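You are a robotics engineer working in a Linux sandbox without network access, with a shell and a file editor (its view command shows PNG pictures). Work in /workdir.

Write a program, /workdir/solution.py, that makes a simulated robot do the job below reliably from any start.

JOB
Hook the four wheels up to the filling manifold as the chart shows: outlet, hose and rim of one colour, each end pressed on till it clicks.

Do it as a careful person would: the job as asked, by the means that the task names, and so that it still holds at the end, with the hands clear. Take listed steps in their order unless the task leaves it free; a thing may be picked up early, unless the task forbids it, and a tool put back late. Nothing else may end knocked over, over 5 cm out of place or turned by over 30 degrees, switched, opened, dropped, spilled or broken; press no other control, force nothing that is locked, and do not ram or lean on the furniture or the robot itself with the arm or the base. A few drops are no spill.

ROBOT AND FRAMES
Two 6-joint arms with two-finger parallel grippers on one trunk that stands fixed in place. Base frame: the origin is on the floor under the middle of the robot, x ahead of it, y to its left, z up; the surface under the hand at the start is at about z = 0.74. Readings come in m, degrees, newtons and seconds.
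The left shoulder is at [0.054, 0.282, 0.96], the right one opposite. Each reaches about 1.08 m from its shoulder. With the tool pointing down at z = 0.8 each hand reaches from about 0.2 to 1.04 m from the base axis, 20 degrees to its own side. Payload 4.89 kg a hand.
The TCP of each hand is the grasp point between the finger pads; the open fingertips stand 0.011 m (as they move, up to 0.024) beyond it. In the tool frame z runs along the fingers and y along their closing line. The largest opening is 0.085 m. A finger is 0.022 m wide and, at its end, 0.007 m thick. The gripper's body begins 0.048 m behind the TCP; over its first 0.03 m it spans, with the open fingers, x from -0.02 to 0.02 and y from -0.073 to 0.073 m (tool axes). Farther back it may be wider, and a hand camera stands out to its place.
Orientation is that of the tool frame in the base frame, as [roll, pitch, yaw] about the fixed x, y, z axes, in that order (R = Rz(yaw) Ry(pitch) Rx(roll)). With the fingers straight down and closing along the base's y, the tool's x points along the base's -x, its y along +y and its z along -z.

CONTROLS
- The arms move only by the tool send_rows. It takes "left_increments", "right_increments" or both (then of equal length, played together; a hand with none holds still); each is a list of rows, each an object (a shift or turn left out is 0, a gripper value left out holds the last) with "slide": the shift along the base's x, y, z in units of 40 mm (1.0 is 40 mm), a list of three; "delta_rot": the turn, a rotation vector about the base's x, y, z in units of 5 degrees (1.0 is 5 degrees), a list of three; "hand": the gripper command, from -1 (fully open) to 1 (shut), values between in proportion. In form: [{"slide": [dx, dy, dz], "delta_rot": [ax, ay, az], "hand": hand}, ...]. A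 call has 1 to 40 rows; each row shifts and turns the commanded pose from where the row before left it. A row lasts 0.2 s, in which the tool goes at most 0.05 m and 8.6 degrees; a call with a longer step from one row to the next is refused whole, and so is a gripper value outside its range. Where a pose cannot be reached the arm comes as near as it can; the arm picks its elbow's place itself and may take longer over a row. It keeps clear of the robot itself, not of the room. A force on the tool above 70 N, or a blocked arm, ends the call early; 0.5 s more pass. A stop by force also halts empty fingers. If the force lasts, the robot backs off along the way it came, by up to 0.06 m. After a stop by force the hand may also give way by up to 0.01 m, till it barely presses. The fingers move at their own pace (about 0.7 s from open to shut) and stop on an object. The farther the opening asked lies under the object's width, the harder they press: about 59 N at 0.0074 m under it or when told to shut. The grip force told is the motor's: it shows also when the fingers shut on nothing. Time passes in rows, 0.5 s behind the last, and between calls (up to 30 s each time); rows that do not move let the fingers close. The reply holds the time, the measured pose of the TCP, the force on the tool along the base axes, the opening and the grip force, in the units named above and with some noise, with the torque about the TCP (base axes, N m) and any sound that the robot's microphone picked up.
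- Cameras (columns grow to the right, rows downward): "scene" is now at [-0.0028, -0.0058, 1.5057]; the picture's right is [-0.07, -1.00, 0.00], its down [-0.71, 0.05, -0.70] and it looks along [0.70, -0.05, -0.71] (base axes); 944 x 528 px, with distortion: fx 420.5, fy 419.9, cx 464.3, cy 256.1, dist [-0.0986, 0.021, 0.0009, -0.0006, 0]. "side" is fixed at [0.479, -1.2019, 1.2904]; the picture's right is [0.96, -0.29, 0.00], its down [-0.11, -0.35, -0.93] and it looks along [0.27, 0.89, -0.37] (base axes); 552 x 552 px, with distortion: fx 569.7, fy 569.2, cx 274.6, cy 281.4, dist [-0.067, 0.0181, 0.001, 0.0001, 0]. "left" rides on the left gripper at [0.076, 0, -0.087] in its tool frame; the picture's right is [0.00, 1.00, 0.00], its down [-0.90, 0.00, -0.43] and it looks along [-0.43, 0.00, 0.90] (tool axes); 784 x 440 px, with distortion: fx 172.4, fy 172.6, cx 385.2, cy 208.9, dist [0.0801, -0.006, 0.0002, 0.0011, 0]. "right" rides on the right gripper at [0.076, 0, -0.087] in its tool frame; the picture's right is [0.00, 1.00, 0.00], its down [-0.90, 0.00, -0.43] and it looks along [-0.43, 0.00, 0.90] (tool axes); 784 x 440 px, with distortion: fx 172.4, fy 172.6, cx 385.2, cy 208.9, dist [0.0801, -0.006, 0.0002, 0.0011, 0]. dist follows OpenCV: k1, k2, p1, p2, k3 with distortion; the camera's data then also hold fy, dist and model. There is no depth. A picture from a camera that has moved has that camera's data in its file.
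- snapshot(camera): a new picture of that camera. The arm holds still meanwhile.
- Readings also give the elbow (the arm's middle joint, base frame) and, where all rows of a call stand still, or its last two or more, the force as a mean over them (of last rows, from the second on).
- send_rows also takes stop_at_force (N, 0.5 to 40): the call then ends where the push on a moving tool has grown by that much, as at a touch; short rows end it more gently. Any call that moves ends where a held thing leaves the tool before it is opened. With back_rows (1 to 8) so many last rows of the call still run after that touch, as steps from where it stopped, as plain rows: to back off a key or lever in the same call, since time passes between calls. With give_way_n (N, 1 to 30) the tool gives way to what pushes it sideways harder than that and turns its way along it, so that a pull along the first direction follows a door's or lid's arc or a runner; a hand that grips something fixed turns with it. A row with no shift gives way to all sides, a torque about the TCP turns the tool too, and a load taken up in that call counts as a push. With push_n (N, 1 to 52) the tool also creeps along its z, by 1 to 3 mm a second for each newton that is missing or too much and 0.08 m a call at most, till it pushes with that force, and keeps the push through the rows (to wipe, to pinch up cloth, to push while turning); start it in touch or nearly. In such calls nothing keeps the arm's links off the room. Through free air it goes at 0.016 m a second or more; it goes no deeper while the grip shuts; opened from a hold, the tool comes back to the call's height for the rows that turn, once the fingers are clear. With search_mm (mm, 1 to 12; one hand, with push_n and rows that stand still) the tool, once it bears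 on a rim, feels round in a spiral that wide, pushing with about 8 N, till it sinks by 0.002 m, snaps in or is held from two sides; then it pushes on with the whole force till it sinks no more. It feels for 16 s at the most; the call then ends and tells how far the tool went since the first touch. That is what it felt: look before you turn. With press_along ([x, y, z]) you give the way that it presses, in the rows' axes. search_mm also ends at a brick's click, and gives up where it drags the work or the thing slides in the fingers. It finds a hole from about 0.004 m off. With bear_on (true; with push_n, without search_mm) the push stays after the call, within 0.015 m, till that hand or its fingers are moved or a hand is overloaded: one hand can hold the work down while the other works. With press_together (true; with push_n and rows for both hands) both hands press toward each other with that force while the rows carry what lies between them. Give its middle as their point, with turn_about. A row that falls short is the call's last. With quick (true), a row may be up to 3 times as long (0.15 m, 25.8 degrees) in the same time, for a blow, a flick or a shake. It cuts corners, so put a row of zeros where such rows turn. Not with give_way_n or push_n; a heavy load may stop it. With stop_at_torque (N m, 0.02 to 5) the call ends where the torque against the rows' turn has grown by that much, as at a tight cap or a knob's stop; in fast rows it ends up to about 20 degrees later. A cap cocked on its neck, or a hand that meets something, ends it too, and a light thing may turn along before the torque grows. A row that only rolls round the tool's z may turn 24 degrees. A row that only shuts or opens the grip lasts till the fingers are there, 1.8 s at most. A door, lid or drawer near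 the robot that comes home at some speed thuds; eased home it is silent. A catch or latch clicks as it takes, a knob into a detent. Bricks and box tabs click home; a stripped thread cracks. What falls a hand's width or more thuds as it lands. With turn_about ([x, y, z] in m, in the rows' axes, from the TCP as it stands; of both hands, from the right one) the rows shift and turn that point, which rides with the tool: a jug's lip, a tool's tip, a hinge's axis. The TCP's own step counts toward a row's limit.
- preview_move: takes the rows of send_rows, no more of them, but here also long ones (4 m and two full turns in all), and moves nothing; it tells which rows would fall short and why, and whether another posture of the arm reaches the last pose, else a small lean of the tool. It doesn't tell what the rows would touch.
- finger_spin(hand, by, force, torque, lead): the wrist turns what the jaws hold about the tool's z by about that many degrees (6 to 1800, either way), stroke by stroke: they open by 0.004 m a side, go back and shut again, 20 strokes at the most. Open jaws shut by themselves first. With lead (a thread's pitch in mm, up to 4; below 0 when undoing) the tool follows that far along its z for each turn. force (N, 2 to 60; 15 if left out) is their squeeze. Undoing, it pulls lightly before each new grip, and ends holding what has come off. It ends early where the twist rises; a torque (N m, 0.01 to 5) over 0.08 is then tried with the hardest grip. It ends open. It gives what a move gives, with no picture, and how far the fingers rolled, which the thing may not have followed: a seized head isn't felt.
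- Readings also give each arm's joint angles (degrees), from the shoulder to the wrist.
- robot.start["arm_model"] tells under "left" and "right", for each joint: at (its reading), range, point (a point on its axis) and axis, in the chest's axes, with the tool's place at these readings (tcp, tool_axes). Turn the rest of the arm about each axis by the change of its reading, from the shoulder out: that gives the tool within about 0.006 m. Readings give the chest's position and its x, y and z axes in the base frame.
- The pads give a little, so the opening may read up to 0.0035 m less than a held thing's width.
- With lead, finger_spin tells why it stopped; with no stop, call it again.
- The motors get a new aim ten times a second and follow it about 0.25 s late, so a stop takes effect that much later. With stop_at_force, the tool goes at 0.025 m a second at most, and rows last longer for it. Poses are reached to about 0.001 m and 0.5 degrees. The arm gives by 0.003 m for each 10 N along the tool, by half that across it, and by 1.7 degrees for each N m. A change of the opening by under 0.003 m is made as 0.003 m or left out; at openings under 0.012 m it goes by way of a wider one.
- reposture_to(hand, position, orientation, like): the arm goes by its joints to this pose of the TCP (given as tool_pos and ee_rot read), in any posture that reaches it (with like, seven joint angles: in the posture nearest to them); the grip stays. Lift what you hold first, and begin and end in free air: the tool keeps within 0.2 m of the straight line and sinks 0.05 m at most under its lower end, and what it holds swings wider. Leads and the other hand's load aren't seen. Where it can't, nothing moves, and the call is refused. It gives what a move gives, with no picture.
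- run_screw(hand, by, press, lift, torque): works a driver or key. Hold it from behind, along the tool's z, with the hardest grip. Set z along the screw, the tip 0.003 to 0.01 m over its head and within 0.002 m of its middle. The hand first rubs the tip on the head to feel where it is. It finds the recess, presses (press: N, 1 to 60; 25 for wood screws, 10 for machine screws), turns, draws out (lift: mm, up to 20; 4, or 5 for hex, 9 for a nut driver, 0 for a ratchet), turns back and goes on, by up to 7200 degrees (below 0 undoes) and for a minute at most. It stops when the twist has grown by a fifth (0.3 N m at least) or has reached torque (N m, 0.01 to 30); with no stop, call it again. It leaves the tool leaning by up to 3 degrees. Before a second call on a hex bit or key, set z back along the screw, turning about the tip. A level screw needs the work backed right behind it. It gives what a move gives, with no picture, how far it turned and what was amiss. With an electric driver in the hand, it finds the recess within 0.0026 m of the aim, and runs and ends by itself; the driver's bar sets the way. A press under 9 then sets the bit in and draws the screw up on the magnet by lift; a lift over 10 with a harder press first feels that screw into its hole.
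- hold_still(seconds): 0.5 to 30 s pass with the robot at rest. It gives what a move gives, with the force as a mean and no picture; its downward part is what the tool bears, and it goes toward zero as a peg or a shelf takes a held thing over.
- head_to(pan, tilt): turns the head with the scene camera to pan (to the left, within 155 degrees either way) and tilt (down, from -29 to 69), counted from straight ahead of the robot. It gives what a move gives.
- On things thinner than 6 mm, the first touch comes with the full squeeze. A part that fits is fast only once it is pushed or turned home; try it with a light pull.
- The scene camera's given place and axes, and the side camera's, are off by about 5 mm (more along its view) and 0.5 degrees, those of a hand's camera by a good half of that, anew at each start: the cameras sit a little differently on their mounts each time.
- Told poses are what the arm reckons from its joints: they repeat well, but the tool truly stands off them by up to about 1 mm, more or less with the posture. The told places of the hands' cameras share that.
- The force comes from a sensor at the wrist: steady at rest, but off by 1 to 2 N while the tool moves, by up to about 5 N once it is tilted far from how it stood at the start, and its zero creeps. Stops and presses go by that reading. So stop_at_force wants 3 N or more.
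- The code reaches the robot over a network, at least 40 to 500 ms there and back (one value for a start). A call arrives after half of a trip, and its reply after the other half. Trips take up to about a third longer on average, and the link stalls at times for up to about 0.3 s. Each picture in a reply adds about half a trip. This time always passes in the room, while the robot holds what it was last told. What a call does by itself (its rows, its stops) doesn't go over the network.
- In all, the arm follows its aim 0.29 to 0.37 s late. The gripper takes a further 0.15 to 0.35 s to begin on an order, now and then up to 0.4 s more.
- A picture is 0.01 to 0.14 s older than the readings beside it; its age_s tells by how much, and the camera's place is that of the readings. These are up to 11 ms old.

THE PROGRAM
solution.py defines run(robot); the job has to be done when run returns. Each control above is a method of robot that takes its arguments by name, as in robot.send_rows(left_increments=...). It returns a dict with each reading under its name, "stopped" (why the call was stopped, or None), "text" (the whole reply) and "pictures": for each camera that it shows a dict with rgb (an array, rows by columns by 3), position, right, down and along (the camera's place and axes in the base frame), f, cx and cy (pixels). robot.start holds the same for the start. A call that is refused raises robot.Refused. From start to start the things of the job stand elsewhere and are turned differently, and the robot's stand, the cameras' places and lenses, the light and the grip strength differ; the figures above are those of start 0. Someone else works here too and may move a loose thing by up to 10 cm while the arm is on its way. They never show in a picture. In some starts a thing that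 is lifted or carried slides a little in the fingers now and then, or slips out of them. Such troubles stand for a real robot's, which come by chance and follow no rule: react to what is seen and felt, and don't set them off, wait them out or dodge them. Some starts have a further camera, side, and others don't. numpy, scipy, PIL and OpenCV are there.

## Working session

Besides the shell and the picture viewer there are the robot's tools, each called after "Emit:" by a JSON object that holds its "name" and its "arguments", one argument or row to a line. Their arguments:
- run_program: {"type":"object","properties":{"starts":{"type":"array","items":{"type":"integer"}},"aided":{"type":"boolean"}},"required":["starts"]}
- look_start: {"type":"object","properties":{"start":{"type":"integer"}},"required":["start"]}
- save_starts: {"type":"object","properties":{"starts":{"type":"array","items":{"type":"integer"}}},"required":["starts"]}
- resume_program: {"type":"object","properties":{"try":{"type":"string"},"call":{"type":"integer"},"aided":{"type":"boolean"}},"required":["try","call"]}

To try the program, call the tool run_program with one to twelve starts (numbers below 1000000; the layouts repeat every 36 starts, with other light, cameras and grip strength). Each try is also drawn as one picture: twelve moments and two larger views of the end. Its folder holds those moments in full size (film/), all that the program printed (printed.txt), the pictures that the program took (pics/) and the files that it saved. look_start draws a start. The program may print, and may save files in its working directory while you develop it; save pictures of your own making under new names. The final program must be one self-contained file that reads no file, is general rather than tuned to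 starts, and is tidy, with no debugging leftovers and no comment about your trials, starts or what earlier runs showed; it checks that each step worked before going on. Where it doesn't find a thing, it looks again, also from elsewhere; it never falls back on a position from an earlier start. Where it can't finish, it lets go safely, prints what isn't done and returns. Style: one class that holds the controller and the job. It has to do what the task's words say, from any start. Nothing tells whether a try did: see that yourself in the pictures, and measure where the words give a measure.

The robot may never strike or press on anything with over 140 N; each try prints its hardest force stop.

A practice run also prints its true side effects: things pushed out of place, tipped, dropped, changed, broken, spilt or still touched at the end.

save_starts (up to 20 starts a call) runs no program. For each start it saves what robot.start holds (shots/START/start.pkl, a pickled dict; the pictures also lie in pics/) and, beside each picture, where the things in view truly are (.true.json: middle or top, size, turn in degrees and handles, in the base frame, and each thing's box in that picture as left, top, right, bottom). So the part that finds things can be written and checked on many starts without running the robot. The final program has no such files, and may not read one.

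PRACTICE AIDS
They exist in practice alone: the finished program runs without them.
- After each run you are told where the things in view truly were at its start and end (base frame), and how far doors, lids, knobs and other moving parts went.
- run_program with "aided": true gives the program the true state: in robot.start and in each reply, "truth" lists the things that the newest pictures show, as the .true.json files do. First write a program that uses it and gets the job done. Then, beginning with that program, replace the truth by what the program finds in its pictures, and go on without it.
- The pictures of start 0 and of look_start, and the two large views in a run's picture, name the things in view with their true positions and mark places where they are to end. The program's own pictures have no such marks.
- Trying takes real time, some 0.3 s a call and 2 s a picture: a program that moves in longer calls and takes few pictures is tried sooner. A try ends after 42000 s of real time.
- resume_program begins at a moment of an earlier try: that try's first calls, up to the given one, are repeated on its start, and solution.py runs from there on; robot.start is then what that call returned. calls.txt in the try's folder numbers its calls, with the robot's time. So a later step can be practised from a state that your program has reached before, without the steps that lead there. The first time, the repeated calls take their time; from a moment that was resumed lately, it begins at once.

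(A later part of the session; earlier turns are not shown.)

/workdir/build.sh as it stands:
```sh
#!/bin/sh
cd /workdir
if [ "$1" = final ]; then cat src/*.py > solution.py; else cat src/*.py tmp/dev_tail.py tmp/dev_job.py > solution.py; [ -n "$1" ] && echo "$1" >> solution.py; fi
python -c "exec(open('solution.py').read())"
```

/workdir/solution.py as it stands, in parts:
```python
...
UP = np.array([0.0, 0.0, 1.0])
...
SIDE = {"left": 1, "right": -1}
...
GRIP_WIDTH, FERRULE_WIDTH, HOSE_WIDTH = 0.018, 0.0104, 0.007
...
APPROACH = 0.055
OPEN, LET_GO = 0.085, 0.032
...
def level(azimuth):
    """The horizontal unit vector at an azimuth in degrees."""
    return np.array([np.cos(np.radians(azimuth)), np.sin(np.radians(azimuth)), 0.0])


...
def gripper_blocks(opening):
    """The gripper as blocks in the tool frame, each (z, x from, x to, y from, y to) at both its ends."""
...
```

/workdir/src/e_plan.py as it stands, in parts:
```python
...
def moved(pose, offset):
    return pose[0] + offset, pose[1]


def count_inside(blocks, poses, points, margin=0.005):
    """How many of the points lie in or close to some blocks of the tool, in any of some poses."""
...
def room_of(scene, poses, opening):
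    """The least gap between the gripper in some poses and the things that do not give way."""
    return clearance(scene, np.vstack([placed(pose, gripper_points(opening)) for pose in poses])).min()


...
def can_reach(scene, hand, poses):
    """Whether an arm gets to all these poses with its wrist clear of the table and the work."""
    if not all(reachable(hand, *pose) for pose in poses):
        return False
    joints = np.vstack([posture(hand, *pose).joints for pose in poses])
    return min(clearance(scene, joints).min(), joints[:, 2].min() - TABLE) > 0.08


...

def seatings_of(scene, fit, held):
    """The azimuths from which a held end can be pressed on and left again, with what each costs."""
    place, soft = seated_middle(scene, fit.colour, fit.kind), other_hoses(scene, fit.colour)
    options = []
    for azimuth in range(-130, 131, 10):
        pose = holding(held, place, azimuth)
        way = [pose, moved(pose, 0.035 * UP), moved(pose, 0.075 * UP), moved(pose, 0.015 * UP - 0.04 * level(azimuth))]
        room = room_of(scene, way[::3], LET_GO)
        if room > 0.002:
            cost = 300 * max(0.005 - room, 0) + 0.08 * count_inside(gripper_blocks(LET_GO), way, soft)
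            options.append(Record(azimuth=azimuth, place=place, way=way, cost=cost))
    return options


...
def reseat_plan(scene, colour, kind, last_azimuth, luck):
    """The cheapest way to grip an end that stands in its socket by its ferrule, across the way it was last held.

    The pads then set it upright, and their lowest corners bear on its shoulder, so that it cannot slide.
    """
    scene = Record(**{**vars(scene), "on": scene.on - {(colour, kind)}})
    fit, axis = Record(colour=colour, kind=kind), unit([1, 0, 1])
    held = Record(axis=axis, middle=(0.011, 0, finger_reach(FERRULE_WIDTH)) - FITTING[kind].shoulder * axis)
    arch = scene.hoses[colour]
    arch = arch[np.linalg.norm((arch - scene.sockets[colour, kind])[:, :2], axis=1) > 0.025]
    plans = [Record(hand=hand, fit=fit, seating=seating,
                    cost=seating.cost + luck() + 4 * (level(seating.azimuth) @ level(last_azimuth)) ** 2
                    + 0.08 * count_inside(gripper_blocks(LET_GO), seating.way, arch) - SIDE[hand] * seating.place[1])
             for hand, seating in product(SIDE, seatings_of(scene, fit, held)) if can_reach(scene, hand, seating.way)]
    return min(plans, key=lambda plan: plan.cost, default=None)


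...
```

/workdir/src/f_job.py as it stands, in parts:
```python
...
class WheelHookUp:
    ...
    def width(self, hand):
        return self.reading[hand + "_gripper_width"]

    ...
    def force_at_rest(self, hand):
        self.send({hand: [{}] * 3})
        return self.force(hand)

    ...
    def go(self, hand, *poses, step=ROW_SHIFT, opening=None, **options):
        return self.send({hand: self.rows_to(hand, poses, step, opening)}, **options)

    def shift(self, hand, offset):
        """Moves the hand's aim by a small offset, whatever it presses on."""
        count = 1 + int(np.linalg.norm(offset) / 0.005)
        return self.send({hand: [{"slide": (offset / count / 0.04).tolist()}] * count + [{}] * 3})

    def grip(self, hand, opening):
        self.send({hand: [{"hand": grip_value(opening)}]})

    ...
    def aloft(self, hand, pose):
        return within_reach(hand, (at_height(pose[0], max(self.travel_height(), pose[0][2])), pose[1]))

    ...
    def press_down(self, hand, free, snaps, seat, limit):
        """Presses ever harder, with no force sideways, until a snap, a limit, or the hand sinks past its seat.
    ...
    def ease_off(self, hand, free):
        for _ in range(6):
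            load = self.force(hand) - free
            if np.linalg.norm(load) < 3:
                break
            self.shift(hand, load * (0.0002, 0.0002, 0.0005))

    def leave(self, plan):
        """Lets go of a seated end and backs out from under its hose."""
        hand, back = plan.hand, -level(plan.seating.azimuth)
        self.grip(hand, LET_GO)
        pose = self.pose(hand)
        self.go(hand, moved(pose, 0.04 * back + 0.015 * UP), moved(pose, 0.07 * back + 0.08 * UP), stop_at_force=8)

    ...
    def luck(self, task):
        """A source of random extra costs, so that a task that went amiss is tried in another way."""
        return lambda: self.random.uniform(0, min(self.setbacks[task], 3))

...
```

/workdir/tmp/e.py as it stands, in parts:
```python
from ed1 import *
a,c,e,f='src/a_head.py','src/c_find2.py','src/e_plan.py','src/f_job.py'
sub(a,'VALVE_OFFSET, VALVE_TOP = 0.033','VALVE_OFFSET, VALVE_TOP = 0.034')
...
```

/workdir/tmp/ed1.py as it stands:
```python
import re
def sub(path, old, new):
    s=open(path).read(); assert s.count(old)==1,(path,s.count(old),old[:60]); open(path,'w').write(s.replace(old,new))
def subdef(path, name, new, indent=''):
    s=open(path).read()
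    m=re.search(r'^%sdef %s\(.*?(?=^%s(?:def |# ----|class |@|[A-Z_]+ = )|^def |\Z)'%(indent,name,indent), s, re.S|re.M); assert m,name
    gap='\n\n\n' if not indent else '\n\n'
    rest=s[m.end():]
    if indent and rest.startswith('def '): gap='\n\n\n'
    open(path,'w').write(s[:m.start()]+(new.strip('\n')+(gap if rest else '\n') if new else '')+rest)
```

```bash
cd /workdir; tail -30 solution.py | grep -n "resume\|_run\|stuck" ; awk '/^_wrap\(.put_on/{f=1;next} f' solution.py > tmp/harness.py; cat tmp/harness.py
cat > tmp/e1.py <<'EOF'
from ed1 import *
sub('src/e_plan.py','''def seatings_of(scene, fit, held):''','''def seatings_of(scene, fit, held, opening=LET_GO):''')
sub('src/e_plan.py','''        room = room_of(scene, way[::3], LET_GO)
        if room > 0.002:
            cost = 300 * max(0.005 - room, 0) + 0.08 * count_inside(gripper_blocks(LET_GO), way, soft)''','''        room = room_of(scene, way[::3], opening)
        if room > 0.002:
            cost = 300 * max(0.005 - room, 0) + 0.08 * count_inside(gripper_blocks(opening), way, soft)''')
sub('src/e_plan.py','''    plans = [Record(hand=hand, fit=fit, seating=seating,
                    cost=seating.cost + luck() + 4 * (level(seating.azimuth) @ level(last_azimuth)) ** 2
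                    + 0.08 * count_inside(gripper_blocks(LET_GO), seating.way, arch) - SIDE[hand] * seating.place[1])
             for hand, seating in product(SIDE, seatings_of(scene, fit, held)) if can_reach(scene, hand, seating.way)]''','''    opening = 0.056 if kind == "chuck" else LET_GO
    plans = [Record(hand=hand, fit=fit, seating=seating, opening=opening,
                    cost=seating.cost + luck() + 4 * (level(seating.azimuth) @ level(last_azimuth)) ** 2
                    + 0.08 * count_inside(gripper_blocks(opening), seating.way, arch) - SIDE[hand] * seating.place[1])
             for hand, seating in product(SIDE, seatings_of(scene, fit, held, opening)) if can_reach(scene, hand, seating.way)]''')
subdef('src/f_job.py','reseat','''
    def take_ferrule(self, plan):
        """Closes the pads on a standing end's ferrule, going higher or lower if they meet its grip or its hose."""
        for _ in range(3):
            self.grip(plan.hand, 0.002)
            too_wide = self.width(plan.hand) - FERRULE_WIDTH
            if abs(too_wide) < 0.0025:
                return True
            self.grip(plan.hand, LET_GO)
            self.shift(plan.hand, 0.003 * np.sign(too_wide) * UP)
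        return False

    def reseat(self, plan):
        """Grips an end that is stuck short of its snap by its ferrule and presses harder. Tells whether it snapped."""
        hand, end, seated = plan.hand, (plan.fit.colour, plan.fit.kind), plan.seating.way[0]
        pose, snaps = moved(seated, 0.005 * UP), self.snaps
        before = moved(pose, 0.01 * UP - APPROACH * level(plan.seating.azimuth))
        self.stuck[end] = plan.seating.azimuth
        self.go(hand, self.aloft(hand, before), opening=plan.opening)
        if self.go(hand, before, pose, stop_at_force=6):
            free = self.force_at_rest(hand)
            if self.take_ferrule(plan):
                self.press_down(hand, free, snaps, seated[0][2], 58)
                self.ease_off(hand, free)
            self.leave(plan)
        if self.snaps > snaps:
            del self.stuck[end]
        return end not in self.stuck
''','    ')
EOF
PYTHONPATH=tmp python tmp/e1.py; ./build.sh; cat tmp/harness.py >> solution.py
```

```text
13:_wrap('press_on',lambda j,r,*a:(LOG('PRESS',r,j.stuck or ''),_side(j)))
22:def _run(robot):
29:    job.pressed = set(on + [end]); job.stuck = {end: az}
WheelHookUp.MOST_STEPS=1

def _run(robot):
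    st = robot.start = dict(robot.start)
    st['pictures'] = {h: robot.snapshot(camera=h)['pictures'][h] for h in SIDE}
    job = WheelHookUp(robot)
    if st['left_gripper_width'] < 0.03: hand, end, az, on = 'left', ('blue', 'plug'), -110, []
    elif st['right_tool_pos'][1] > -0.13: hand, end, az, on = 'right', ('blue', 'chuck'), 90, [('yellow', 'plug'), ('yellow', 'chuck')]
    else: hand, end, az, on = 'right', ('blue', 'chuck'), 90, [('yellow', 'plug'), ('yellow', 'chuck'), ('blue', 'plug')]
    job.pressed = set(on + [end]); job.stuck = {end: az}
    job.leave(Record(hand=hand, seating=Record(azimuth=az))); job.withdraw(hand); job.work()
```

Emit:
{"name": "resume_program", "arguments": {
  "try": "012_start0",
  "call": 154,
  "aided": true
}}

```text
start 0: the program ran to its end; ended at 533 s after 45 calls; force stops 0; side effects: none; picture: runs/016_start0/film.png
truly, at the start (base frame, m): red filling hose middle [0.659, 0.156, 0.744]; red hose plug middle [0.655, 0.405, 0.749], turned -172.0 degrees; red valve chuck middle [0.666, -0.086, 0.749], turned -175.0 degrees; green filling hose middle [0.706, -0.086, 0.744]; green hose plug middle [0.699, 0.163, 0.749], turned -171.0 degrees; green valve chuck middle [0.713, -0.328, 0.749], turned -174.0 degrees; yellow filling hose middle [0.75, 0.227, 0.745]; yellow hose plug middle [0.757, 0.406, 0.749], turned -175.0 degrees; yellow valve chuck middle [0.74, 0.056, 0.749], turned -179.0 degrees; blue filling hose middle [0.726, -0.255, 0.745]; blue hose plug middle [0.722, -0.076, 0.749], turned -171.0 degrees; blue valve chuck middle [0.726, -0.427, 0.749], turned -174.0 degrees; green-rimmed wheel middle [0.867, -0.271, 0.779], turned -93.0 degrees; red-rimmed wheel middle [0.855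, 0.265, 0.779], turned -90.0 degrees
truly, at the end (base frame, m): red filling hose middle [0.659, 0.156, 0.744]; red hose plug middle [0.655, 0.405, 0.749], turned -172.0 degrees; red valve chuck middle [0.666, -0.086, 0.749], turned -175.0 degrees; green filling hose middle [0.714, -0.086, 0.744]; green hose plug middle [0.699, 0.161, 0.749], turned -167.0 degrees; green valve chuck middle [0.713, -0.328, 0.749], turned -178.0 degrees; yellow filling hose middle [0.878, 0.018, 0.899]; yellow hose plug middle [0.8, 0.025, 0.822], turned -111.0 degrees; yellow valve chuck middle [0.912, 0.078, 0.83], turned 177.0 degrees; blue filling hose middle [0.855, -0.013, 0.875]; blue hose plug middle [0.764, 0.053, 0.766], turned 3.0 degrees; blue valve chuck middle [0.915, -0.093, 0.83], turned -89.0 degrees
Not done: these hose ends are not clicked on: red plug, red chuck, green plug, green chuck, blue plug
```

Emit:
{"name": "resume_program", "arguments": {
  "try": "012_start2",
  "call": 204,
  "aided": true
}}

```text
start 2: the program ran to its end; ended at 652 s after 51 calls; force stops 0; side effects: none; picture: runs/017_start2/film.png
truly, at the start (base frame, m): red filling hose middle [0.655, 0.009, 0.745]; red hose plug middle [0.632, 0.254, 0.749], turned -166.0 degrees; red valve chuck middle [0.636, -0.216, 0.75], turned -106.0 degrees; green filling hose middle [0.665, -0.071, 0.748]; green hose plug middle [0.624, 0.169, 0.749], turned -66.0 degrees; green valve chuck middle [0.681, -0.31, 0.749], turned -159.0 degrees; yellow filling hose middle [0.705, 0.205, 0.745]; yellow hose plug middle [0.687, 0.383, 0.749], turned -167.0 degrees; yellow valve chuck middle [0.719, 0.034, 0.749], turned -171.0 degrees; blue filling hose middle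 [0.739, -0.243, 0.745]; blue hose plug middle [0.731, -0.064, 0.749], turned -169.0 degrees; blue valve chuck middle [0.743, -0.414, 0.749], turned -173.0 degrees; green-rimmed wheel middle [0.855, -0.315, 0.779], turned -90.0 degrees; red-rimmed wheel middle [0.832, 0.215, 0.779], turned -90.0 degrees
truly, at the end (base frame, m): red filling hose middle [0.655, 0.009, 0.745]; red hose plug middle [0.632, 0.254, 0.749], turned -173.0 degrees; red valve chuck middle [0.636, -0.216, 0.75], turned -100.0 degrees; green filling hose middle [0.665, -0.071, 0.748]; green hose plug middle [0.624, 0.169, 0.749], turned -66.0 degrees; green valve chuck middle [0.681, -0.31, 0.749], turned -166.0 degrees; yellow filling hose middle [0.839, 0.01, 0.92]; yellow hose plug middle [0.8, -0.025, 0.822], turned 111.0 degrees; yellow valve chuck middle [0.894, 0.045, 0.83], turned 67.0 degrees; blue filling hose middle [0.872, -0.084, 0.912]; blue hose plug middle [0.8, -0.075, 0.822], turned 100.0 degrees; blue valve chuck middle [0.904, -0.143, 0.833], turned -177.0 degrees
Not done: these hose ends are not clicked on: red plug, red chuck, green plug, green chuck, blue chuck
```

```bash
cd /workdir; for r in 016_start0 017_start2; do echo == $r; sed -n '/STEP/,/RESEATED/p' runs/$r/log.txt | cut -c1-200; done
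```

```text
== 016_start0
STEP 1 right blue chuck RESEAT cost 1.3 az 10
 > reseat
   #17 r t472 20  [0.8524, -0.1035, 1.0202] F [0.9, 2.8, -0.6] w 0.0559  
   #18 r t480 7 {'stop_at_force': 6} [0.9055, -0.0952, 0.871] F [-0.1, 2.0, -1.2] w 0.0559  
   #19 r t482 3  [0.9055, -0.0952, 0.871] F [-0.1, 2.1, -1.2] w 0.0559  
   #20 r t484 1  [0.9054, -0.095, 0.8719] F [0.2, 3.0, 0.8] w 0.0108  
   #21 r t485 4  [0.9052, -0.0951, 0.8718] F [-0.3, 2.5, 6.0] w 0.0108  
   #22 r t487 4  [0.9051, -0.0949, 0.8718] F [-0.9, 0.4, 10.2] w 0.0108  
   #23 r t488 4  [0.9052, -0.0951, 0.8717] F [-0.5, 1.7, 14.4] w 0.0108  
   #24 r t490 4  [0.9052, -0.0952, 0.8716] F [-0.9, 1.9, 18.6] w 0.0108  
   #25 r t492 4  [0.9057, -0.0954, 0.8712] F [0.1, 2.0, 21.5] w 0.0108  
   #26 r t493 4  [0.9062, -0.0952, 0.8688] F [1.5, 2.3, 23.8] w 0.0108  
   #27 r t495 4  [0.9061, -0.0951, 0.8687] F [1.3, 2.0, 27.8] w 0.0108  
   #28 r t497 4  [0.9068, -0.0951, 0.8664] F [0.4, 2.0, 28.7] w 0.0108  ['heard: snap']
   #29 r t499 7  [0.9072, -0.095, 0.8666] F [3.1, 3.0, 6.8] w 0.0108  
   #30 r t500 4  [0.9072, -0.095, 0.8667] F [3.8, 3.0, -0.2] w 0.0108  
   #31 r t502 4  [0.9072, -0.095, 0.8667] F [0.7, 2.4, -0.5] w 0.0108  
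 > leave
   #32 r t504 1  [0.9072, -0.095, 0.8667] F [1.1, 2.4, -1.0] w 0.0324  
   #33 r t509 6 {'stop_at_force': 8} [0.8389, -0.1068, 0.9471] F [0.6, 3.0, -1.6] w 0.0324  
RESEATED True
== 017_start2
STEP 1 right blue chuck RESEAT cost 1.9 az 30
 > reseat
   #17 r t583 18  [0.84, -0.1796, 1.0209] F [0.4, -0.2, -0.2] w 0.0564  
   #18 r t591 7 {'stop_at_force': 6} [0.8876, -0.1527, 0.8712] F [0.2, 0.1, 0.0] w 0.0564  
   #19 r t593 3  [0.8876, -0.1528, 0.8712] F [0.3, 0.0, 0.1] w 0.0564  
   #20 r t595 1  [0.8874, -0.1528, 0.8731] F [0.1, 0.5, 3.1] w 0.006  
   #21 r t596 1  [0.8877, -0.1526, 0.8714] F [0.5, 0.5, -0.1] w 0.032  
   #22 r t598 4  [0.8877, -0.1527, 0.8681] F [0.5, 0.6, 0.6] w 0.032  
   #23 r t599 1  [0.8874, -0.1528, 0.8683] F [0.3, 0.8, -0.2] w 0.002  
   #24 r t601 1  [0.8875, -0.1528, 0.868] F [0.5, 0.3, 0.0] w 0.032  
   #25 r t602 4  [0.8873, -0.1527, 0.865] F [0.5, 0.3, 0.1] w 0.032  
   #26 r t604 1  [0.8871, -0.1528, 0.8651] F [0.5, 0.7, 0.2] w 0.0016  
   #27 r t605 1  [0.8872, -0.1528, 0.865] F [0.6, 0.6, 0.1] w 0.032  
   #28 r t607 4  [0.887, -0.1528, 0.862] F [0.4, 0.7, 0.2] w 0.032  
 > leave
   #29 r t608 1  [0.887, -0.1529, 0.8621] F [0.5, 0.2, 0.4] w 0.032  
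   #30 r t613 6 {'stop_at_force': 8} [0.8264, -0.1874, 0.9426] F [0.4, 0.6, -0.7] w 0.032  
RESEATED False
```

```bash
cd /workdir; cat tmp/tr.py; python tmp/tr.py runs/017_start2 'blue valve chuck' right 1 51; ls runs/017_start2/film runs/017_start2/pics | head -60
```

```text
import sys; sys.path.insert(0,'tmp')
from dev import *
C=calls(sys.argv[1],images=False); name=sys.argv[2]; h=sys.argv[3]
for i in range(int(sys.argv[4]),int(sys.argv[5])+1):
    n,kw,r=C[i]
    if h+'_force' not in r: continue
    t=[t for t in r.get('truth',[]) if t['name']==name]
    print(i,n[:4],r[h+'_tool_pos'],r[h+'_ee_rot'],'F',r[h+'_force'],'M',r[h+'_moment'],'G',r[h+'_gripper_force'],t and (t[0]['centre'],t[0]['tilt'],t[0].get('yaw')), 'SNAP' if 'snap' in r['text'].replace('snapshot','') else '')
if len(sys.argv)>6: print(t)
3 send [0.8956, -0.1599, 0.8365] [-179.5, 56.7, -86.6] F [-0.6, 2.1, 0.4] M [-0.2, -0.05, -0.05] G 0.0 ([0.895, -0.14, 0.834], 19, -177.0) 
4 send [0.8956, -0.2302, 0.9174] [-179.6, 56.7, -86.6] F [-0.3, 2.2, 0.0] M [-0.17, -0.01, -0.04] G 0.0 ([0.895, -0.14, 0.834], 19, -177.0) 
5 send [0.8957, -0.2302, 1.0193] [-179.6, 56.7, -86.6] F [-0.5, 2.1, -0.3] M [-0.13, -0.03, -0.06] G 0.0 ([0.895, -0.14, 0.834], 19, -177.0) 
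6 send [0.6809, -0.2186, 1.02] [180.0, 15.3, -179.7] F [0.5, -0.3, 0.4] M [0.07, 0.09, 0.0] G 0.0 ([0.895, -0.14, 0.834], 19, -177.0) 
7 send [0.68, -0.1601, 1.0198] [-180.0, 17.8, 179.8] F [-0.3, -0.3, -0.3] M [0.06, -0.06, 0.0] G 0.0 ([0.895, -0.14, 0.834], 19, -177.0) 
10 send [0.8194, -0.2201, 1.0191] [180.0, -5.1, -180.0] F [-0.6, 0.6, 0.4] M [-0.08, -0.1, -0.01] G 0.0 ([0.895, -0.14, 0.834], 19, -177.0) 
13 send [0.7406, -0.4501, 1.0208] [-179.8, 4.9, -180.0] F [-0.2, 0.5, 0.2] M [-0.04, -0.03, -0.02] G 0.1 ([0.895, -0.14, 0.834], 19, -177.0) 
16 send [0.5203, -0.6595, 1.019] [179.6, 0.3, -180.0] F [0.1, 0.6, 0.1] M [-0.09, 0.02, 0.0] G 0.0 ([0.895, -0.14, 0.834], 19, -177.0) 
17 send [0.84, -0.1796, 1.0209] [-179.6, 44.9, -149.8] F [0.4, -0.2, -0.2] M [0.04, 0.05, 0.03] G 0.1 ([0.895, -0.14, 0.834], 19, -177.0) 
18 send [0.8876, -0.1527, 0.8712] [179.7, 45.1, -150.3] F [0.2, 0.1, 0.0] M [0.01, 0.03, 0.01] G 0.0 ([0.895, -0.14, 0.834], 19, -177.0) 
19 send [0.8876, -0.1528, 0.8712] [179.7, 45.1, -150.3] F [0.3, 0.0, 0.1] M [0.02, 0.04, 0.02] G 0.1 ([0.895, -0.14, 0.834], 19, -177.0) 
20 send [0.8874, -0.1528, 0.8731] [179.7, 45.2, -150.2] F [0.1, 0.5, 3.1] M [0.07, 0.03, 0.01] G 26.3 ([0.9, -0.145, 0.835], 14, -177.0) 
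21 send [0.8877, -0.1526, 0.8714] [179.7, 45.2, -150.2] F [0.5, 0.5, -0.1] M [-0.02, 0.06, -0.02] G 0.1 ([0.9, -0.145, 0.835], 14, -177.0) 
22 send [0.8877, -0.1527, 0.8681] [179.7, 45.2, -150.2] F [0.5, 0.6, 0.6] M [-0.06, 0.12, -0.02] G 0.1 ([0.9, -0.145, 0.835], 14, -177.0) 
23 send [0.8874, -0.1528, 0.8683] [179.7, 45.3, -150.3] F [0.3, 0.8, -0.2] M [-0.04, 0.03, -0.05] G 0.0 ([0.902, -0.144, 0.834], 22, -177.0) 
24 send [0.8875, -0.1528, 0.868] [179.7, 45.2, -150.3] F [0.5, 0.3, 0.0] M [0.0, 0.07, 0.01] G 0.1 ([0.902, -0.144, 0.834], 23, -177.0) 
25 send [0.8873, -0.1527, 0.865] [179.7, 45.2, -150.3] F [0.5, 0.3, 0.1] M [0.0, 0.1, 0.0] G 0.1 ([0.902, -0.144, 0.834], 23, -177.0) 
26 send [0.8871, -0.1528, 0.8651] [179.7, 45.2, -150.3] F [0.5, 0.7, 0.2] M [-0.05, 0.09, -0.04] G 0.0 ([0.904, -0.143, 0.833], 27, -177.0) 
27 send [0.8872, -0.1528, 0.865] [179.7, 45.2, -150.3] F [0.6, 0.6, 0.1] M [-0.04, 0.09, -0.02] G 0.2 ([0.904, -0.143, 0.833], 27, -177.0) 
28 send [0.887, -0.1528, 0.862] [179.7, 45.2, -150.3] F [0.4, 0.7, 0.2] M [-0.04, 0.08, -0.04] G 0.1 ([0.904, -0.143, 0.833], 27, -177.0) 
29 send [0.887, -0.1529, 0.8621] [179.7, 45.2, -150.3] F [0.5, 0.2, 0.4] M [0.0, 0.11, 0.02] G 0.0 ([0.904, -0.143, 0.833], 27, -177.0) 
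30 send [0.8264, -0.1874, 0.9426] [179.7, 45.2, -150.3] F [0.4, 0.6, -0.7] M [0.01, 0.01, -0.04] G 0.0 ([0.904, -0.143, 0.833], 27, -177.0) 
31 send [0.8268, -0.1875, 1.02] [179.7, 45.2, -150.3] F [0.0, 0.4, -0.6] M [0.02, -0.02, -0.06] G 0.0 ([0.904, -0.143, 0.833], 27, -177.0) 
32 send [0.6805, -0.2207, 1.0205] [-179.9, 14.9, -179.8] F [0.5, -0.6, 0.1] M [0.11, 0.08, 0.01] G 0.2 ([0.904, -0.143, 0.833], 27, -177.0) 
33 send [0.6704, -0.1887, 1.0196] [180.0, 17.9, 179.9] F [-0.5, -0.3, -0.6] M [0.07, -0.09, 0.0] G 0.1 ([0.904, -0.143, 0.833], 27, -177.0) 
36 send [0.807, -0.2329, 1.0198] [-180.0, -5.1, -179.9] F [-1.5, -0.2, 0.0] M [0.02, -0.22, -0.01] G 0.0 ([0.904, -0.143, 0.833], 27, -177.0) 
39 send [0.7495, -0.4988, 1.0202] [-179.9, 4.9, -179.9] F [-0.2, 0.4, 0.3] M [-0.05, -0.02, -0.03] G 0.1 ([0.904, -0.143, 0.833], 27, -177.0) 
42 send [0.8114, -0.4285, 1.0196] [179.9, -9.9, 179.5] F [-1.0, -0.2, 0.4] M [0.02, -0.16, -0.03] G 0.1 ([0.904, -0.143, 0.833], 27, -177.0) 
45 send [0.741, -0.1438, 1.0198] [-179.9, -0.3, -180.0] F [-0.2, -0.2, 0.5] M [0.02, -0.03, -0.01] G 0.1 ([0.904, -0.143, 0.833], 27, -177.0) 
48 send [0.5582, -0.3534, 1.0202] [-179.8, 25.3, -179.8] F [0.3, 0.3, 0.0] M [-0.01, 0.05, -0.03] G 0.1 ([0.904, -0.143, 0.833], 27, -177.0) 
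51 send [0.5196, -0.6603, 1.02] [179.8, 0.1, -179.8] F [-0.3, -0.2, -0.2] M [0.03, -0.03, -0.02] G 0.1 ([0.904, -0.143, 0.833], 27, -177.0) 
runs/017_start2/film:
00_540s.png
01_540s.png
02_568s.png
03_568s.png
04_568s.png
05_599s.png
06_599s.png
07_631s.png
08_631s.png
09_631s.png
10_652s.png
11_652s.png

runs/017_start2/pics:
245_left.json
245_left.png
246_right.json
246_right.png
252_left.json
252_left.png
253_right.json
253_right.png
255_left.json
255_left.png
257_right.json
257_right.png
259_left.json
259_left.png
260_right.json
260_right.png
280_left.json
280_left.png
281_right.json
281_right.png
283_left.json
283_left.png
284_right.json
284_right.png
286_left.json
286_left.png
288_right.json
288_right.png
290_left.json
290_left.png
291_right.json
291_right.png
293_left.json
293_left.png
294_right.json
294_right.png
296_left.json
296_left.png
297_right.json
297_right.png
```

```bash
cd /workdir; cp -r src tmp/src_v2b; ./build.sh "WheelHookUp.MOST_STEPS=15"
```

```text
(no output)
```

Emit:
{"name": "run_program", "arguments": {
  "starts": [0,17,31,5,3,6,12,15],
  "aided": true
}}

```text
start 0: the program ran to its end; ended at 1403 s after 517 calls; force stops 0; side effects: none; picture: runs/018_start0/film.png
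truly, at the start (base frame, m): red filling hose middle [0.659, 0.156, 0.744]; red hose plug middle [0.655, 0.405, 0.749], turned -172.0 degrees; red valve chuck middle [0.666, -0.086, 0.749], turned -175.0 degrees; green filling hose middle [0.706, -0.086, 0.744]; green hose plug middle [0.699, 0.163, 0.749], turned -171.0 degrees; green valve chuck middle [0.713, -0.328, 0.749], turned -174.0 degrees; yellow filling hose middle [0.75, 0.227, 0.745]; yellow hose plug middle [0.757, 0.406, 0.749], turned -175.0 degrees; yellow valve chuck middle [0.74, 0.056, 0.749], turned -179.0 degrees; blue filling hose middle [0.726, -0.255, 0.745]; blue hose plug middle [0.722, -0.076, 0.749], turned -171.0 degrees; blue valve chuck middle [0.726, -0.427, 0.749], turned -174.0 degrees; green-rimmed wheel middle [0.867, -0.271, 0.779], turned -93.0 degrees; red-rimmed wheel middle [0.855, 0.265, 0.779], turned -90.0 degrees
truly, at the end (base frame, m): red filling hose middle [0.828, 0.154, 0.946]; red hose plug middle [0.8, 0.075, 0.822], turned 0.0 degrees; red valve chuck middle [0.813, 0.271, 0.83], turned 81.0 degrees; green filling hose middle [0.801, -0.171, 0.951]; green hose plug middle [0.8, -0.075, 0.822], turned -109.0 degrees; green valve chuck middle [0.823, -0.267, 0.831], turned -70.0 degrees; yellow filling hose middle [0.852, 0.04, 0.916]; yellow hose plug middle [0.8, 0.025, 0.823], turned -111.0 degrees; yellow valve chuck middle [0.917, 0.085, 0.83], turned 113.0 degrees; blue filling hose middle [0.862, -0.028, 0.917]; blue hose plug middle [0.8, -0.025, 0.822], turned -52.0 degrees; blue valve chuck middle [0.9, -0.069, 0.831], turned -107.0 degrees

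start 17: the program ran to its end; ended at 1089 s after 395 calls; force stops 4, the hardest at 86 N; side effects: none; picture: runs/018_start17/film.png
truly, at the start (base frame, m): red filling hose middle [0.663, 0.175, 0.744]; red hose plug middle [0.69, 0.423, 0.749], turned -179.0 degrees; red valve chuck middle [0.64, -0.065, 0.749], turned 178.0 degrees; green filling hose middle [0.686, 0.028, 0.744]; green hose plug middle [0.699, 0.277, 0.749], turned -176.0 degrees; green valve chuck middle [0.674, -0.213, 0.749], turned -179.0 degrees; yellow filling hose middle [0.745, 0.311, 0.745]; yellow hose plug middle [0.756, 0.489, 0.749], turned -177.0 degrees; yellow valve chuck middle [0.73, 0.14, 0.749], turned 180.0 degrees; blue filling hose middle [0.726, -0.111, 0.745]; blue hose plug middle [0.719, 0.068, 0.749], turned -169.0 degrees; blue valve chuck middle [0.729, -0.282, 0.749], turned -173.0 degrees; green-rimmed wheel middle [0.855, -0.215, 0.779], turned -90.0 degrees; blue-rimmed wheel middle [0.931, -0.034, 0.779], turned -90.0 degrees
truly, at the end (base frame, m): red filling hose middle [0.663, 0.175, 0.744]; red hose plug middle [0.69, 0.423, 0.749], turned -179.0 degrees; red valve chuck middle [0.64, -0.065, 0.749], turned 178.0 degrees; green filling hose middle [0.686, 0.028, 0.744]; green hose plug middle [0.699, 0.277, 0.749], turned 177.0 degrees; green valve chuck middle [0.674, -0.213, 0.749], turned 176.0 degrees; yellow filling hose middle [0.832, 0.062, 0.91]; yellow hose plug middle [0.8, 0.075, 0.823], turned -122.0 degrees; yellow valve chuck middle [0.882, 0.119, 0.831], turned 121.0 degrees; blue filling hose middle [0.8, -0.088, 0.851]; blue hose plug middle [0.685, -0.179, 0.764], turned 134.0 degrees; blue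 valve chuck middle [0.897, -0.034, 0.83], turned -90.0 degrees
Not done: these hose ends are not clicked on: red plug, red chuck, green plug, green chuck, blue plug

start 31: the program ran to its end; ended at 1287 s after 484 calls; force stops 1, the hardest at 105 N; side effects: none; picture: runs/018_start31/film.png
truly, at the start (base frame, m): red filling hose middle [0.68, 0.043, 0.746]; red hose plug middle [0.676, 0.288, 0.749], turned -163.0 degrees; red valve chuck middle [0.673, -0.189, 0.749], turned -172.0 degrees; green filling hose middle [0.67, -0.113, 0.744]; green hose plug middle [0.702, 0.124, 0.749], turned -161.0 degrees; green valve chuck middle [0.63, -0.347, 0.749], turned -176.0 degrees; yellow filling hose middle [0.725, 0.192, 0.745]; yellow hose plug middle [0.707, 0.37, 0.749], turned -167.0 degrees; yellow valve chuck middle [0.739, 0.021, 0.749], turned -171.0 degrees; blue filling hose middle [0.739, -0.246, 0.745]; blue hose plug middle [0.724, -0.067, 0.749], turned -167.0 degrees; blue valve chuck middle [0.75, -0.417, 0.749], turned -170.0 degrees; green-rimmed wheel middle [0.862, -0.323, 0.779], turned -88.0 degrees; red-rimmed wheel middle [0.855, 0.215, 0.779], turned -90.0 degrees; blue-rimmed wheel middle [0.945, -0.139, 0.779], turned -90.0 degrees
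truly, at the end (base frame, m): red filling hose middle [0.812, 0.121, 0.949]; red hose plug middle [0.8, 0.025, 0.822], turned 124.0 degrees; red valve chuck middle [0.82, 0.215, 0.83], turned 35.0 degrees; green filling hose middle [0.739, -0.171, 0.952]; green hose plug middle [0.799, -0.125, 0.823], turned -51.0 degrees; green valve chuck middle [0.709, -0.221, 0.831], turned -121.0 degrees; yellow filling hose middle [0.853, 0.028, 0.916]; yellow hose plug middle [0.8, -0.025, 0.822], turned 98.0 degrees; yellow valve chuck middle [0.91, 0.051, 0.83], turned 136.0 degrees; blue filling hose middle [0.858, -0.098, 0.917]; blue hose plug middle [0.8, -0.075, 0.822], turned 134.0 degrees; blue valve chuck middle [0.911, -0.138, 0.83], turned -140.0 degrees

start 5: the program ran to its end; ended at 1163 s after 400 calls; force stops 0; side effects: none; picture: runs/018_start5/film.png
truly, at the start (base frame, m): red filling hose middle [0.697, 0.218, 0.744]; red hose plug middle [0.717, 0.466, 0.749], turned -178.0 degrees; red valve chuck middle [0.68, -0.023, 0.749], turned 179.0 degrees; green filling hose middle [0.724, -0.002, 0.744]; green hose plug middle [0.729, 0.247, 0.749], turned -174.0 degrees; green valve chuck middle [0.72, -0.244, 0.749], turned -177.0 degrees; yellow filling hose middle [0.775, 0.324, 0.745]; yellow hose plug middle [0.761, 0.502, 0.749], turned -168.0 degrees; yellow valve chuck middle [0.785, 0.152, 0.749], turned -172.0 degrees; blue filling hose middle [0.821, -0.159, 0.745]; blue hose plug middle [0.766, 0.011, 0.749], turned -154.0 degrees; blue valve chuck middle [0.876, -0.322, 0.749], turned -153.0 degrees; red-rimmed wheel middle [0.903, 0.371, 0.779], turned -93.0 degrees
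truly, at the end (base frame, m): red filling hose middle [0.836, 0.246, 0.937]; red hose plug middle [0.85, 0.175, 0.822], turned -90.0 degrees; red valve chuck middle [0.869, 0.372, 0.83], turned 125.0 degrees; green filling hose middle [0.863, -0.064, 0.951]; green hose plug middle [0.85, 0.025, 0.822], turned -11.0 degrees; green valve chuck middle [0.871, -0.164, 0.83], turned -80.0 degrees; yellow filling hose middle [0.898, 0.143, 0.914]; yellow hose plug middle [0.85, 0.125, 0.822], turned -110.0 degrees; yellow valve chuck middle [0.958, 0.197, 0.83], turned 120.0 degrees; blue filling hose middle [0.916, 0.062, 0.914]; blue hose plug middle [0.85, 0.075, 0.822], turned 101.0 degrees; blue valve chuck middle [0.977, 0.012, 0.83], turned 163.0 degrees

start 3: the program ran to its end; ended at 1220 s after 450 calls; force stops 0; side effects: none; picture: runs/018_start3/film.png
truly, at the start (base frame, m): red filling hose middle [0.715, 0.186, 0.744]; red hose plug middle [0.743, 0.433, 0.749], turned -179.0 degrees; red valve chuck middle [0.693, -0.055, 0.749], turned -178.0 degrees; green filling hose middle [0.759, -0.024, 0.762]; green hose plug middle [0.929, 0.085, 0.756], turned 98.0 degrees; green valve chuck middle [0.707, -0.241, 0.749], turned -20.0 degrees; yellow filling hose middle [0.792, 0.345, 0.745]; yellow hose plug middle [0.808, 0.523, 0.749], turned -178.0 degrees; yellow valve chuck middle [0.773, 0.175, 0.749], turned 178.0 degrees; blue filling hose middle [0.79, -0.171, 0.745]; blue hose plug middle [0.761, 0.006, 0.749], turned -162.0 degrees; blue valve chuck middle [0.814, -0.341, 0.749], turned -166.0 degrees
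truly, at the end (base frame, m): red filling hose middle [0.882, 0.257, 0.946]; red hose plug middle [0.851, 0.175, 0.822], turned 0.0 degrees; red valve chuck middle [0.868, 0.377, 0.83], turned 81.0 degrees; green filling hose middle [0.87, -0.07, 0.948]; green hose plug middle [0.85, 0.025, 0.822], turned 35.0 degrees; green valve chuck middle [0.868, -0.178, 0.83], turned -125.0 degrees; yellow filling hose middle [0.893, 0.138, 0.915]; yellow hose plug middle [0.85, 0.125, 0.822], turned -110.0 degrees; yellow valve chuck middle [0.952, 0.186, 0.83], turned 111.0 degrees; blue filling hose middle [0.912, 0.038, 0.918]; blue hose plug middle [0.85, 0.075, 0.822], turned -90.0 degrees; blue valve chuck middle [0.966, 0.002, 0.83], turned -124.0 degrees

start 6: the program ran to its end; ended at 1269 s after 439 calls; force stops 0; side effects: none; picture: runs/018_start6/film.png
truly, at the start (base frame, m): red filling hose middle [0.84, 0.032, 0.789]; red hose plug middle [0.688, 0.171, 0.749], turned -160.0 degrees; red valve chuck middle [1.031, 0.054, 0.762], turned 99.0 degrees; green filling hose middle [0.658, -0.173, 0.744]; green hose plug middle [0.688, 0.074, 0.749], turned -175.0 degrees; green valve chuck middle [0.632, -0.412, 0.749], turned -178.0 degrees; yellow filling hose middle [0.731, 0.162, 0.745]; yellow hose plug middle [0.738, 0.341, 0.749], turned -178.0 degrees; yellow valve chuck middle [0.719, -0.009, 0.749], turned 176.0 degrees; blue filling hose middle [0.736, -0.284, 0.745]; blue hose plug middle [0.719, -0.106, 0.749], turned -166.0 degrees; blue valve chuck middle [0.75, -0.455, 0.749], turned -169.0 degrees; green-rimmed wheel middle [0.835, -0.325, 0.779], turned -89.0 degrees; blue-rimmed wheel middle [0.95, -0.148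, 0.779], turned -90.0 degrees; red-rimmed wheel middle [0.846, 0.227, 0.779], turned -90.0 degrees
truly, at the end (base frame, m): red filling hose middle [0.797, 0.128, 0.95]; red hose plug middle [0.8, 0.025, 0.822], turned 25.0 degrees; red valve chuck middle [0.807, 0.229, 0.83], turned -44.0 degrees; green filling hose middle [0.793, -0.219, 0.951]; green hose plug middle [0.8, -0.125, 0.822], turned -56.0 degrees; green valve chuck middle [0.787, -0.322, 0.83], turned -70.0 degrees; yellow filling hose middle [0.846, -0.004, 0.917]; yellow hose plug middle [0.8, -0.025, 0.822], turned -111.0 degrees; yellow valve chuck middle [0.903, 0.042, 0.83], turned -179.0 degrees; blue filling hose middle [0.856, -0.097, 0.918]; blue hose plug middle [0.8, -0.075, 0.822], turned -85.0 degrees; blue valve chuck middle [0.901, -0.145, 0.83], turned -90.0 degrees

start 12: the program ran to its end; ended at 1387 s after 526 calls; force stops 5, the hardest at 108 N; side effects: none; picture: runs/018_start12/film.png
truly, at the start (base frame, m): red filling hose middle [0.806, -0.327, 0.764]; red hose plug middle [0.656, -0.202, 0.755], turned 24.0 degrees; red valve chuck middle [0.877, -0.226, 0.798], turned -153.0 degrees; green filling hose middle [0.676, -0.044, 0.744]; green hose plug middle [0.692, 0.205, 0.749], turned 173.0 degrees; green valve chuck middle [0.648, -0.284, 0.749], turned 138.0 degrees; yellow filling hose middle [0.723, 0.272, 0.745]; yellow hose plug middle [0.707, 0.45, 0.749], turned -168.0 degrees; yellow valve chuck middle [0.734, 0.101, 0.749], turned -172.0 degrees; blue filling hose middle [0.724, -0.157, 0.745]; blue hose plug middle [0.728, 0.022, 0.749], turned -173.0 degrees; blue valve chuck middle [0.717, -0.329, 0.749],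 turned -179.0 degrees; green-rimmed wheel middle [0.837, -0.268, 0.779], turned -90.0 degrees
truly, at the end (base frame, m): red filling hose middle [0.734, 0.32, 0.749]; red hose plug middle [0.62, 0.138, 0.749], turned -39.0 degrees; red valve chuck middle [0.67, 0.381, 0.749], turned -41.0 degrees; green filling hose middle [0.713, -0.119, 0.908]; green hose plug middle [0.8, -0.075, 0.822], turned -56.0 degrees; green valve chuck middle [0.751, -0.248, 0.831], turned -124.0 degrees; yellow filling hose middle [0.86, 0.039, 0.913]; yellow hose plug middle [0.8, 0.025, 0.822], turned -110.0 degrees; yellow valve chuck middle [0.93, 0.091, 0.83], turned -180.0 degrees; blue filling hose middle [0.826, -0.087, 0.907]; blue hose plug middle [0.8, -0.026, 0.825], turned -85.0 degrees; blue valve chuck middle [0.899, -0.114, 0.831], turned 175.0 degrees
Not done: these hose ends are not clicked on: red plug, red chuck

start 15: the program ran to its end; ended at 944 s after 349 calls; force stops 0; side effects: none; picture: runs/018_start15/film.png
truly, at the start (base frame, m): red filling hose middle [0.664, 0.137, 0.744]; red hose plug middle [0.664, 0.386, 0.749], turned -173.0 degrees; red valve chuck middle [0.666, -0.104, 0.749], turned -176.0 degrees; green filling hose middle [0.761, -0.196, 0.744]; green hose plug middle [0.692, 0.042, 0.749], turned -152.0 degrees; green valve chuck middle [0.808, -0.433, 0.749], turned 160.0 degrees; yellow filling hose middle [0.722, 0.221, 0.745]; yellow hose plug middle [0.705, 0.399, 0.749], turned -168.0 degrees; yellow valve chuck middle [0.734, 0.05, 0.749], turned -171.0 degrees; blue filling hose middle [0.912, -0.428, 0.75]; blue hose plug middle [1.074, -0.5, 0.749], turned 59.0 degrees; blue valve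 chuck middle [0.745, -0.406, 0.751], turned -92.0 degrees; red-rimmed wheel middle [0.856, 0.273, 0.779], turned -94.0 degrees; green-rimmed wheel middle [0.855, -0.265, 0.779], turned -90.0 degrees
truly, at the end (base frame, m): red filling hose middle [0.831, 0.157, 0.946]; red hose plug middle [0.8, 0.075, 0.822], turned 1.0 degrees; red valve chuck middle [0.821, 0.276, 0.83], turned 81.0 degrees; green filling hose middle [0.81, -0.164, 0.95]; green hose plug middle [0.8, -0.075, 0.822], turned 46.0 degrees; green valve chuck middle [0.819, -0.265, 0.83], turned -70.0 degrees; yellow filling hose middle [0.861, 0.039, 0.914]; yellow hose plug middle [0.8, 0.025, 0.822], turned -100.0 degrees; yellow valve chuck middle [0.924, 0.091, 0.83], turned 178.0 degrees; blue filling hose middle [0.872, -0.017, 0.886]; blue hose plug middle [0.8, -0.025, 0.822], turned 64.0 degrees; blue valve chuck middle [0.916, -0.098, 0.832], turned -14.0 degrees
```

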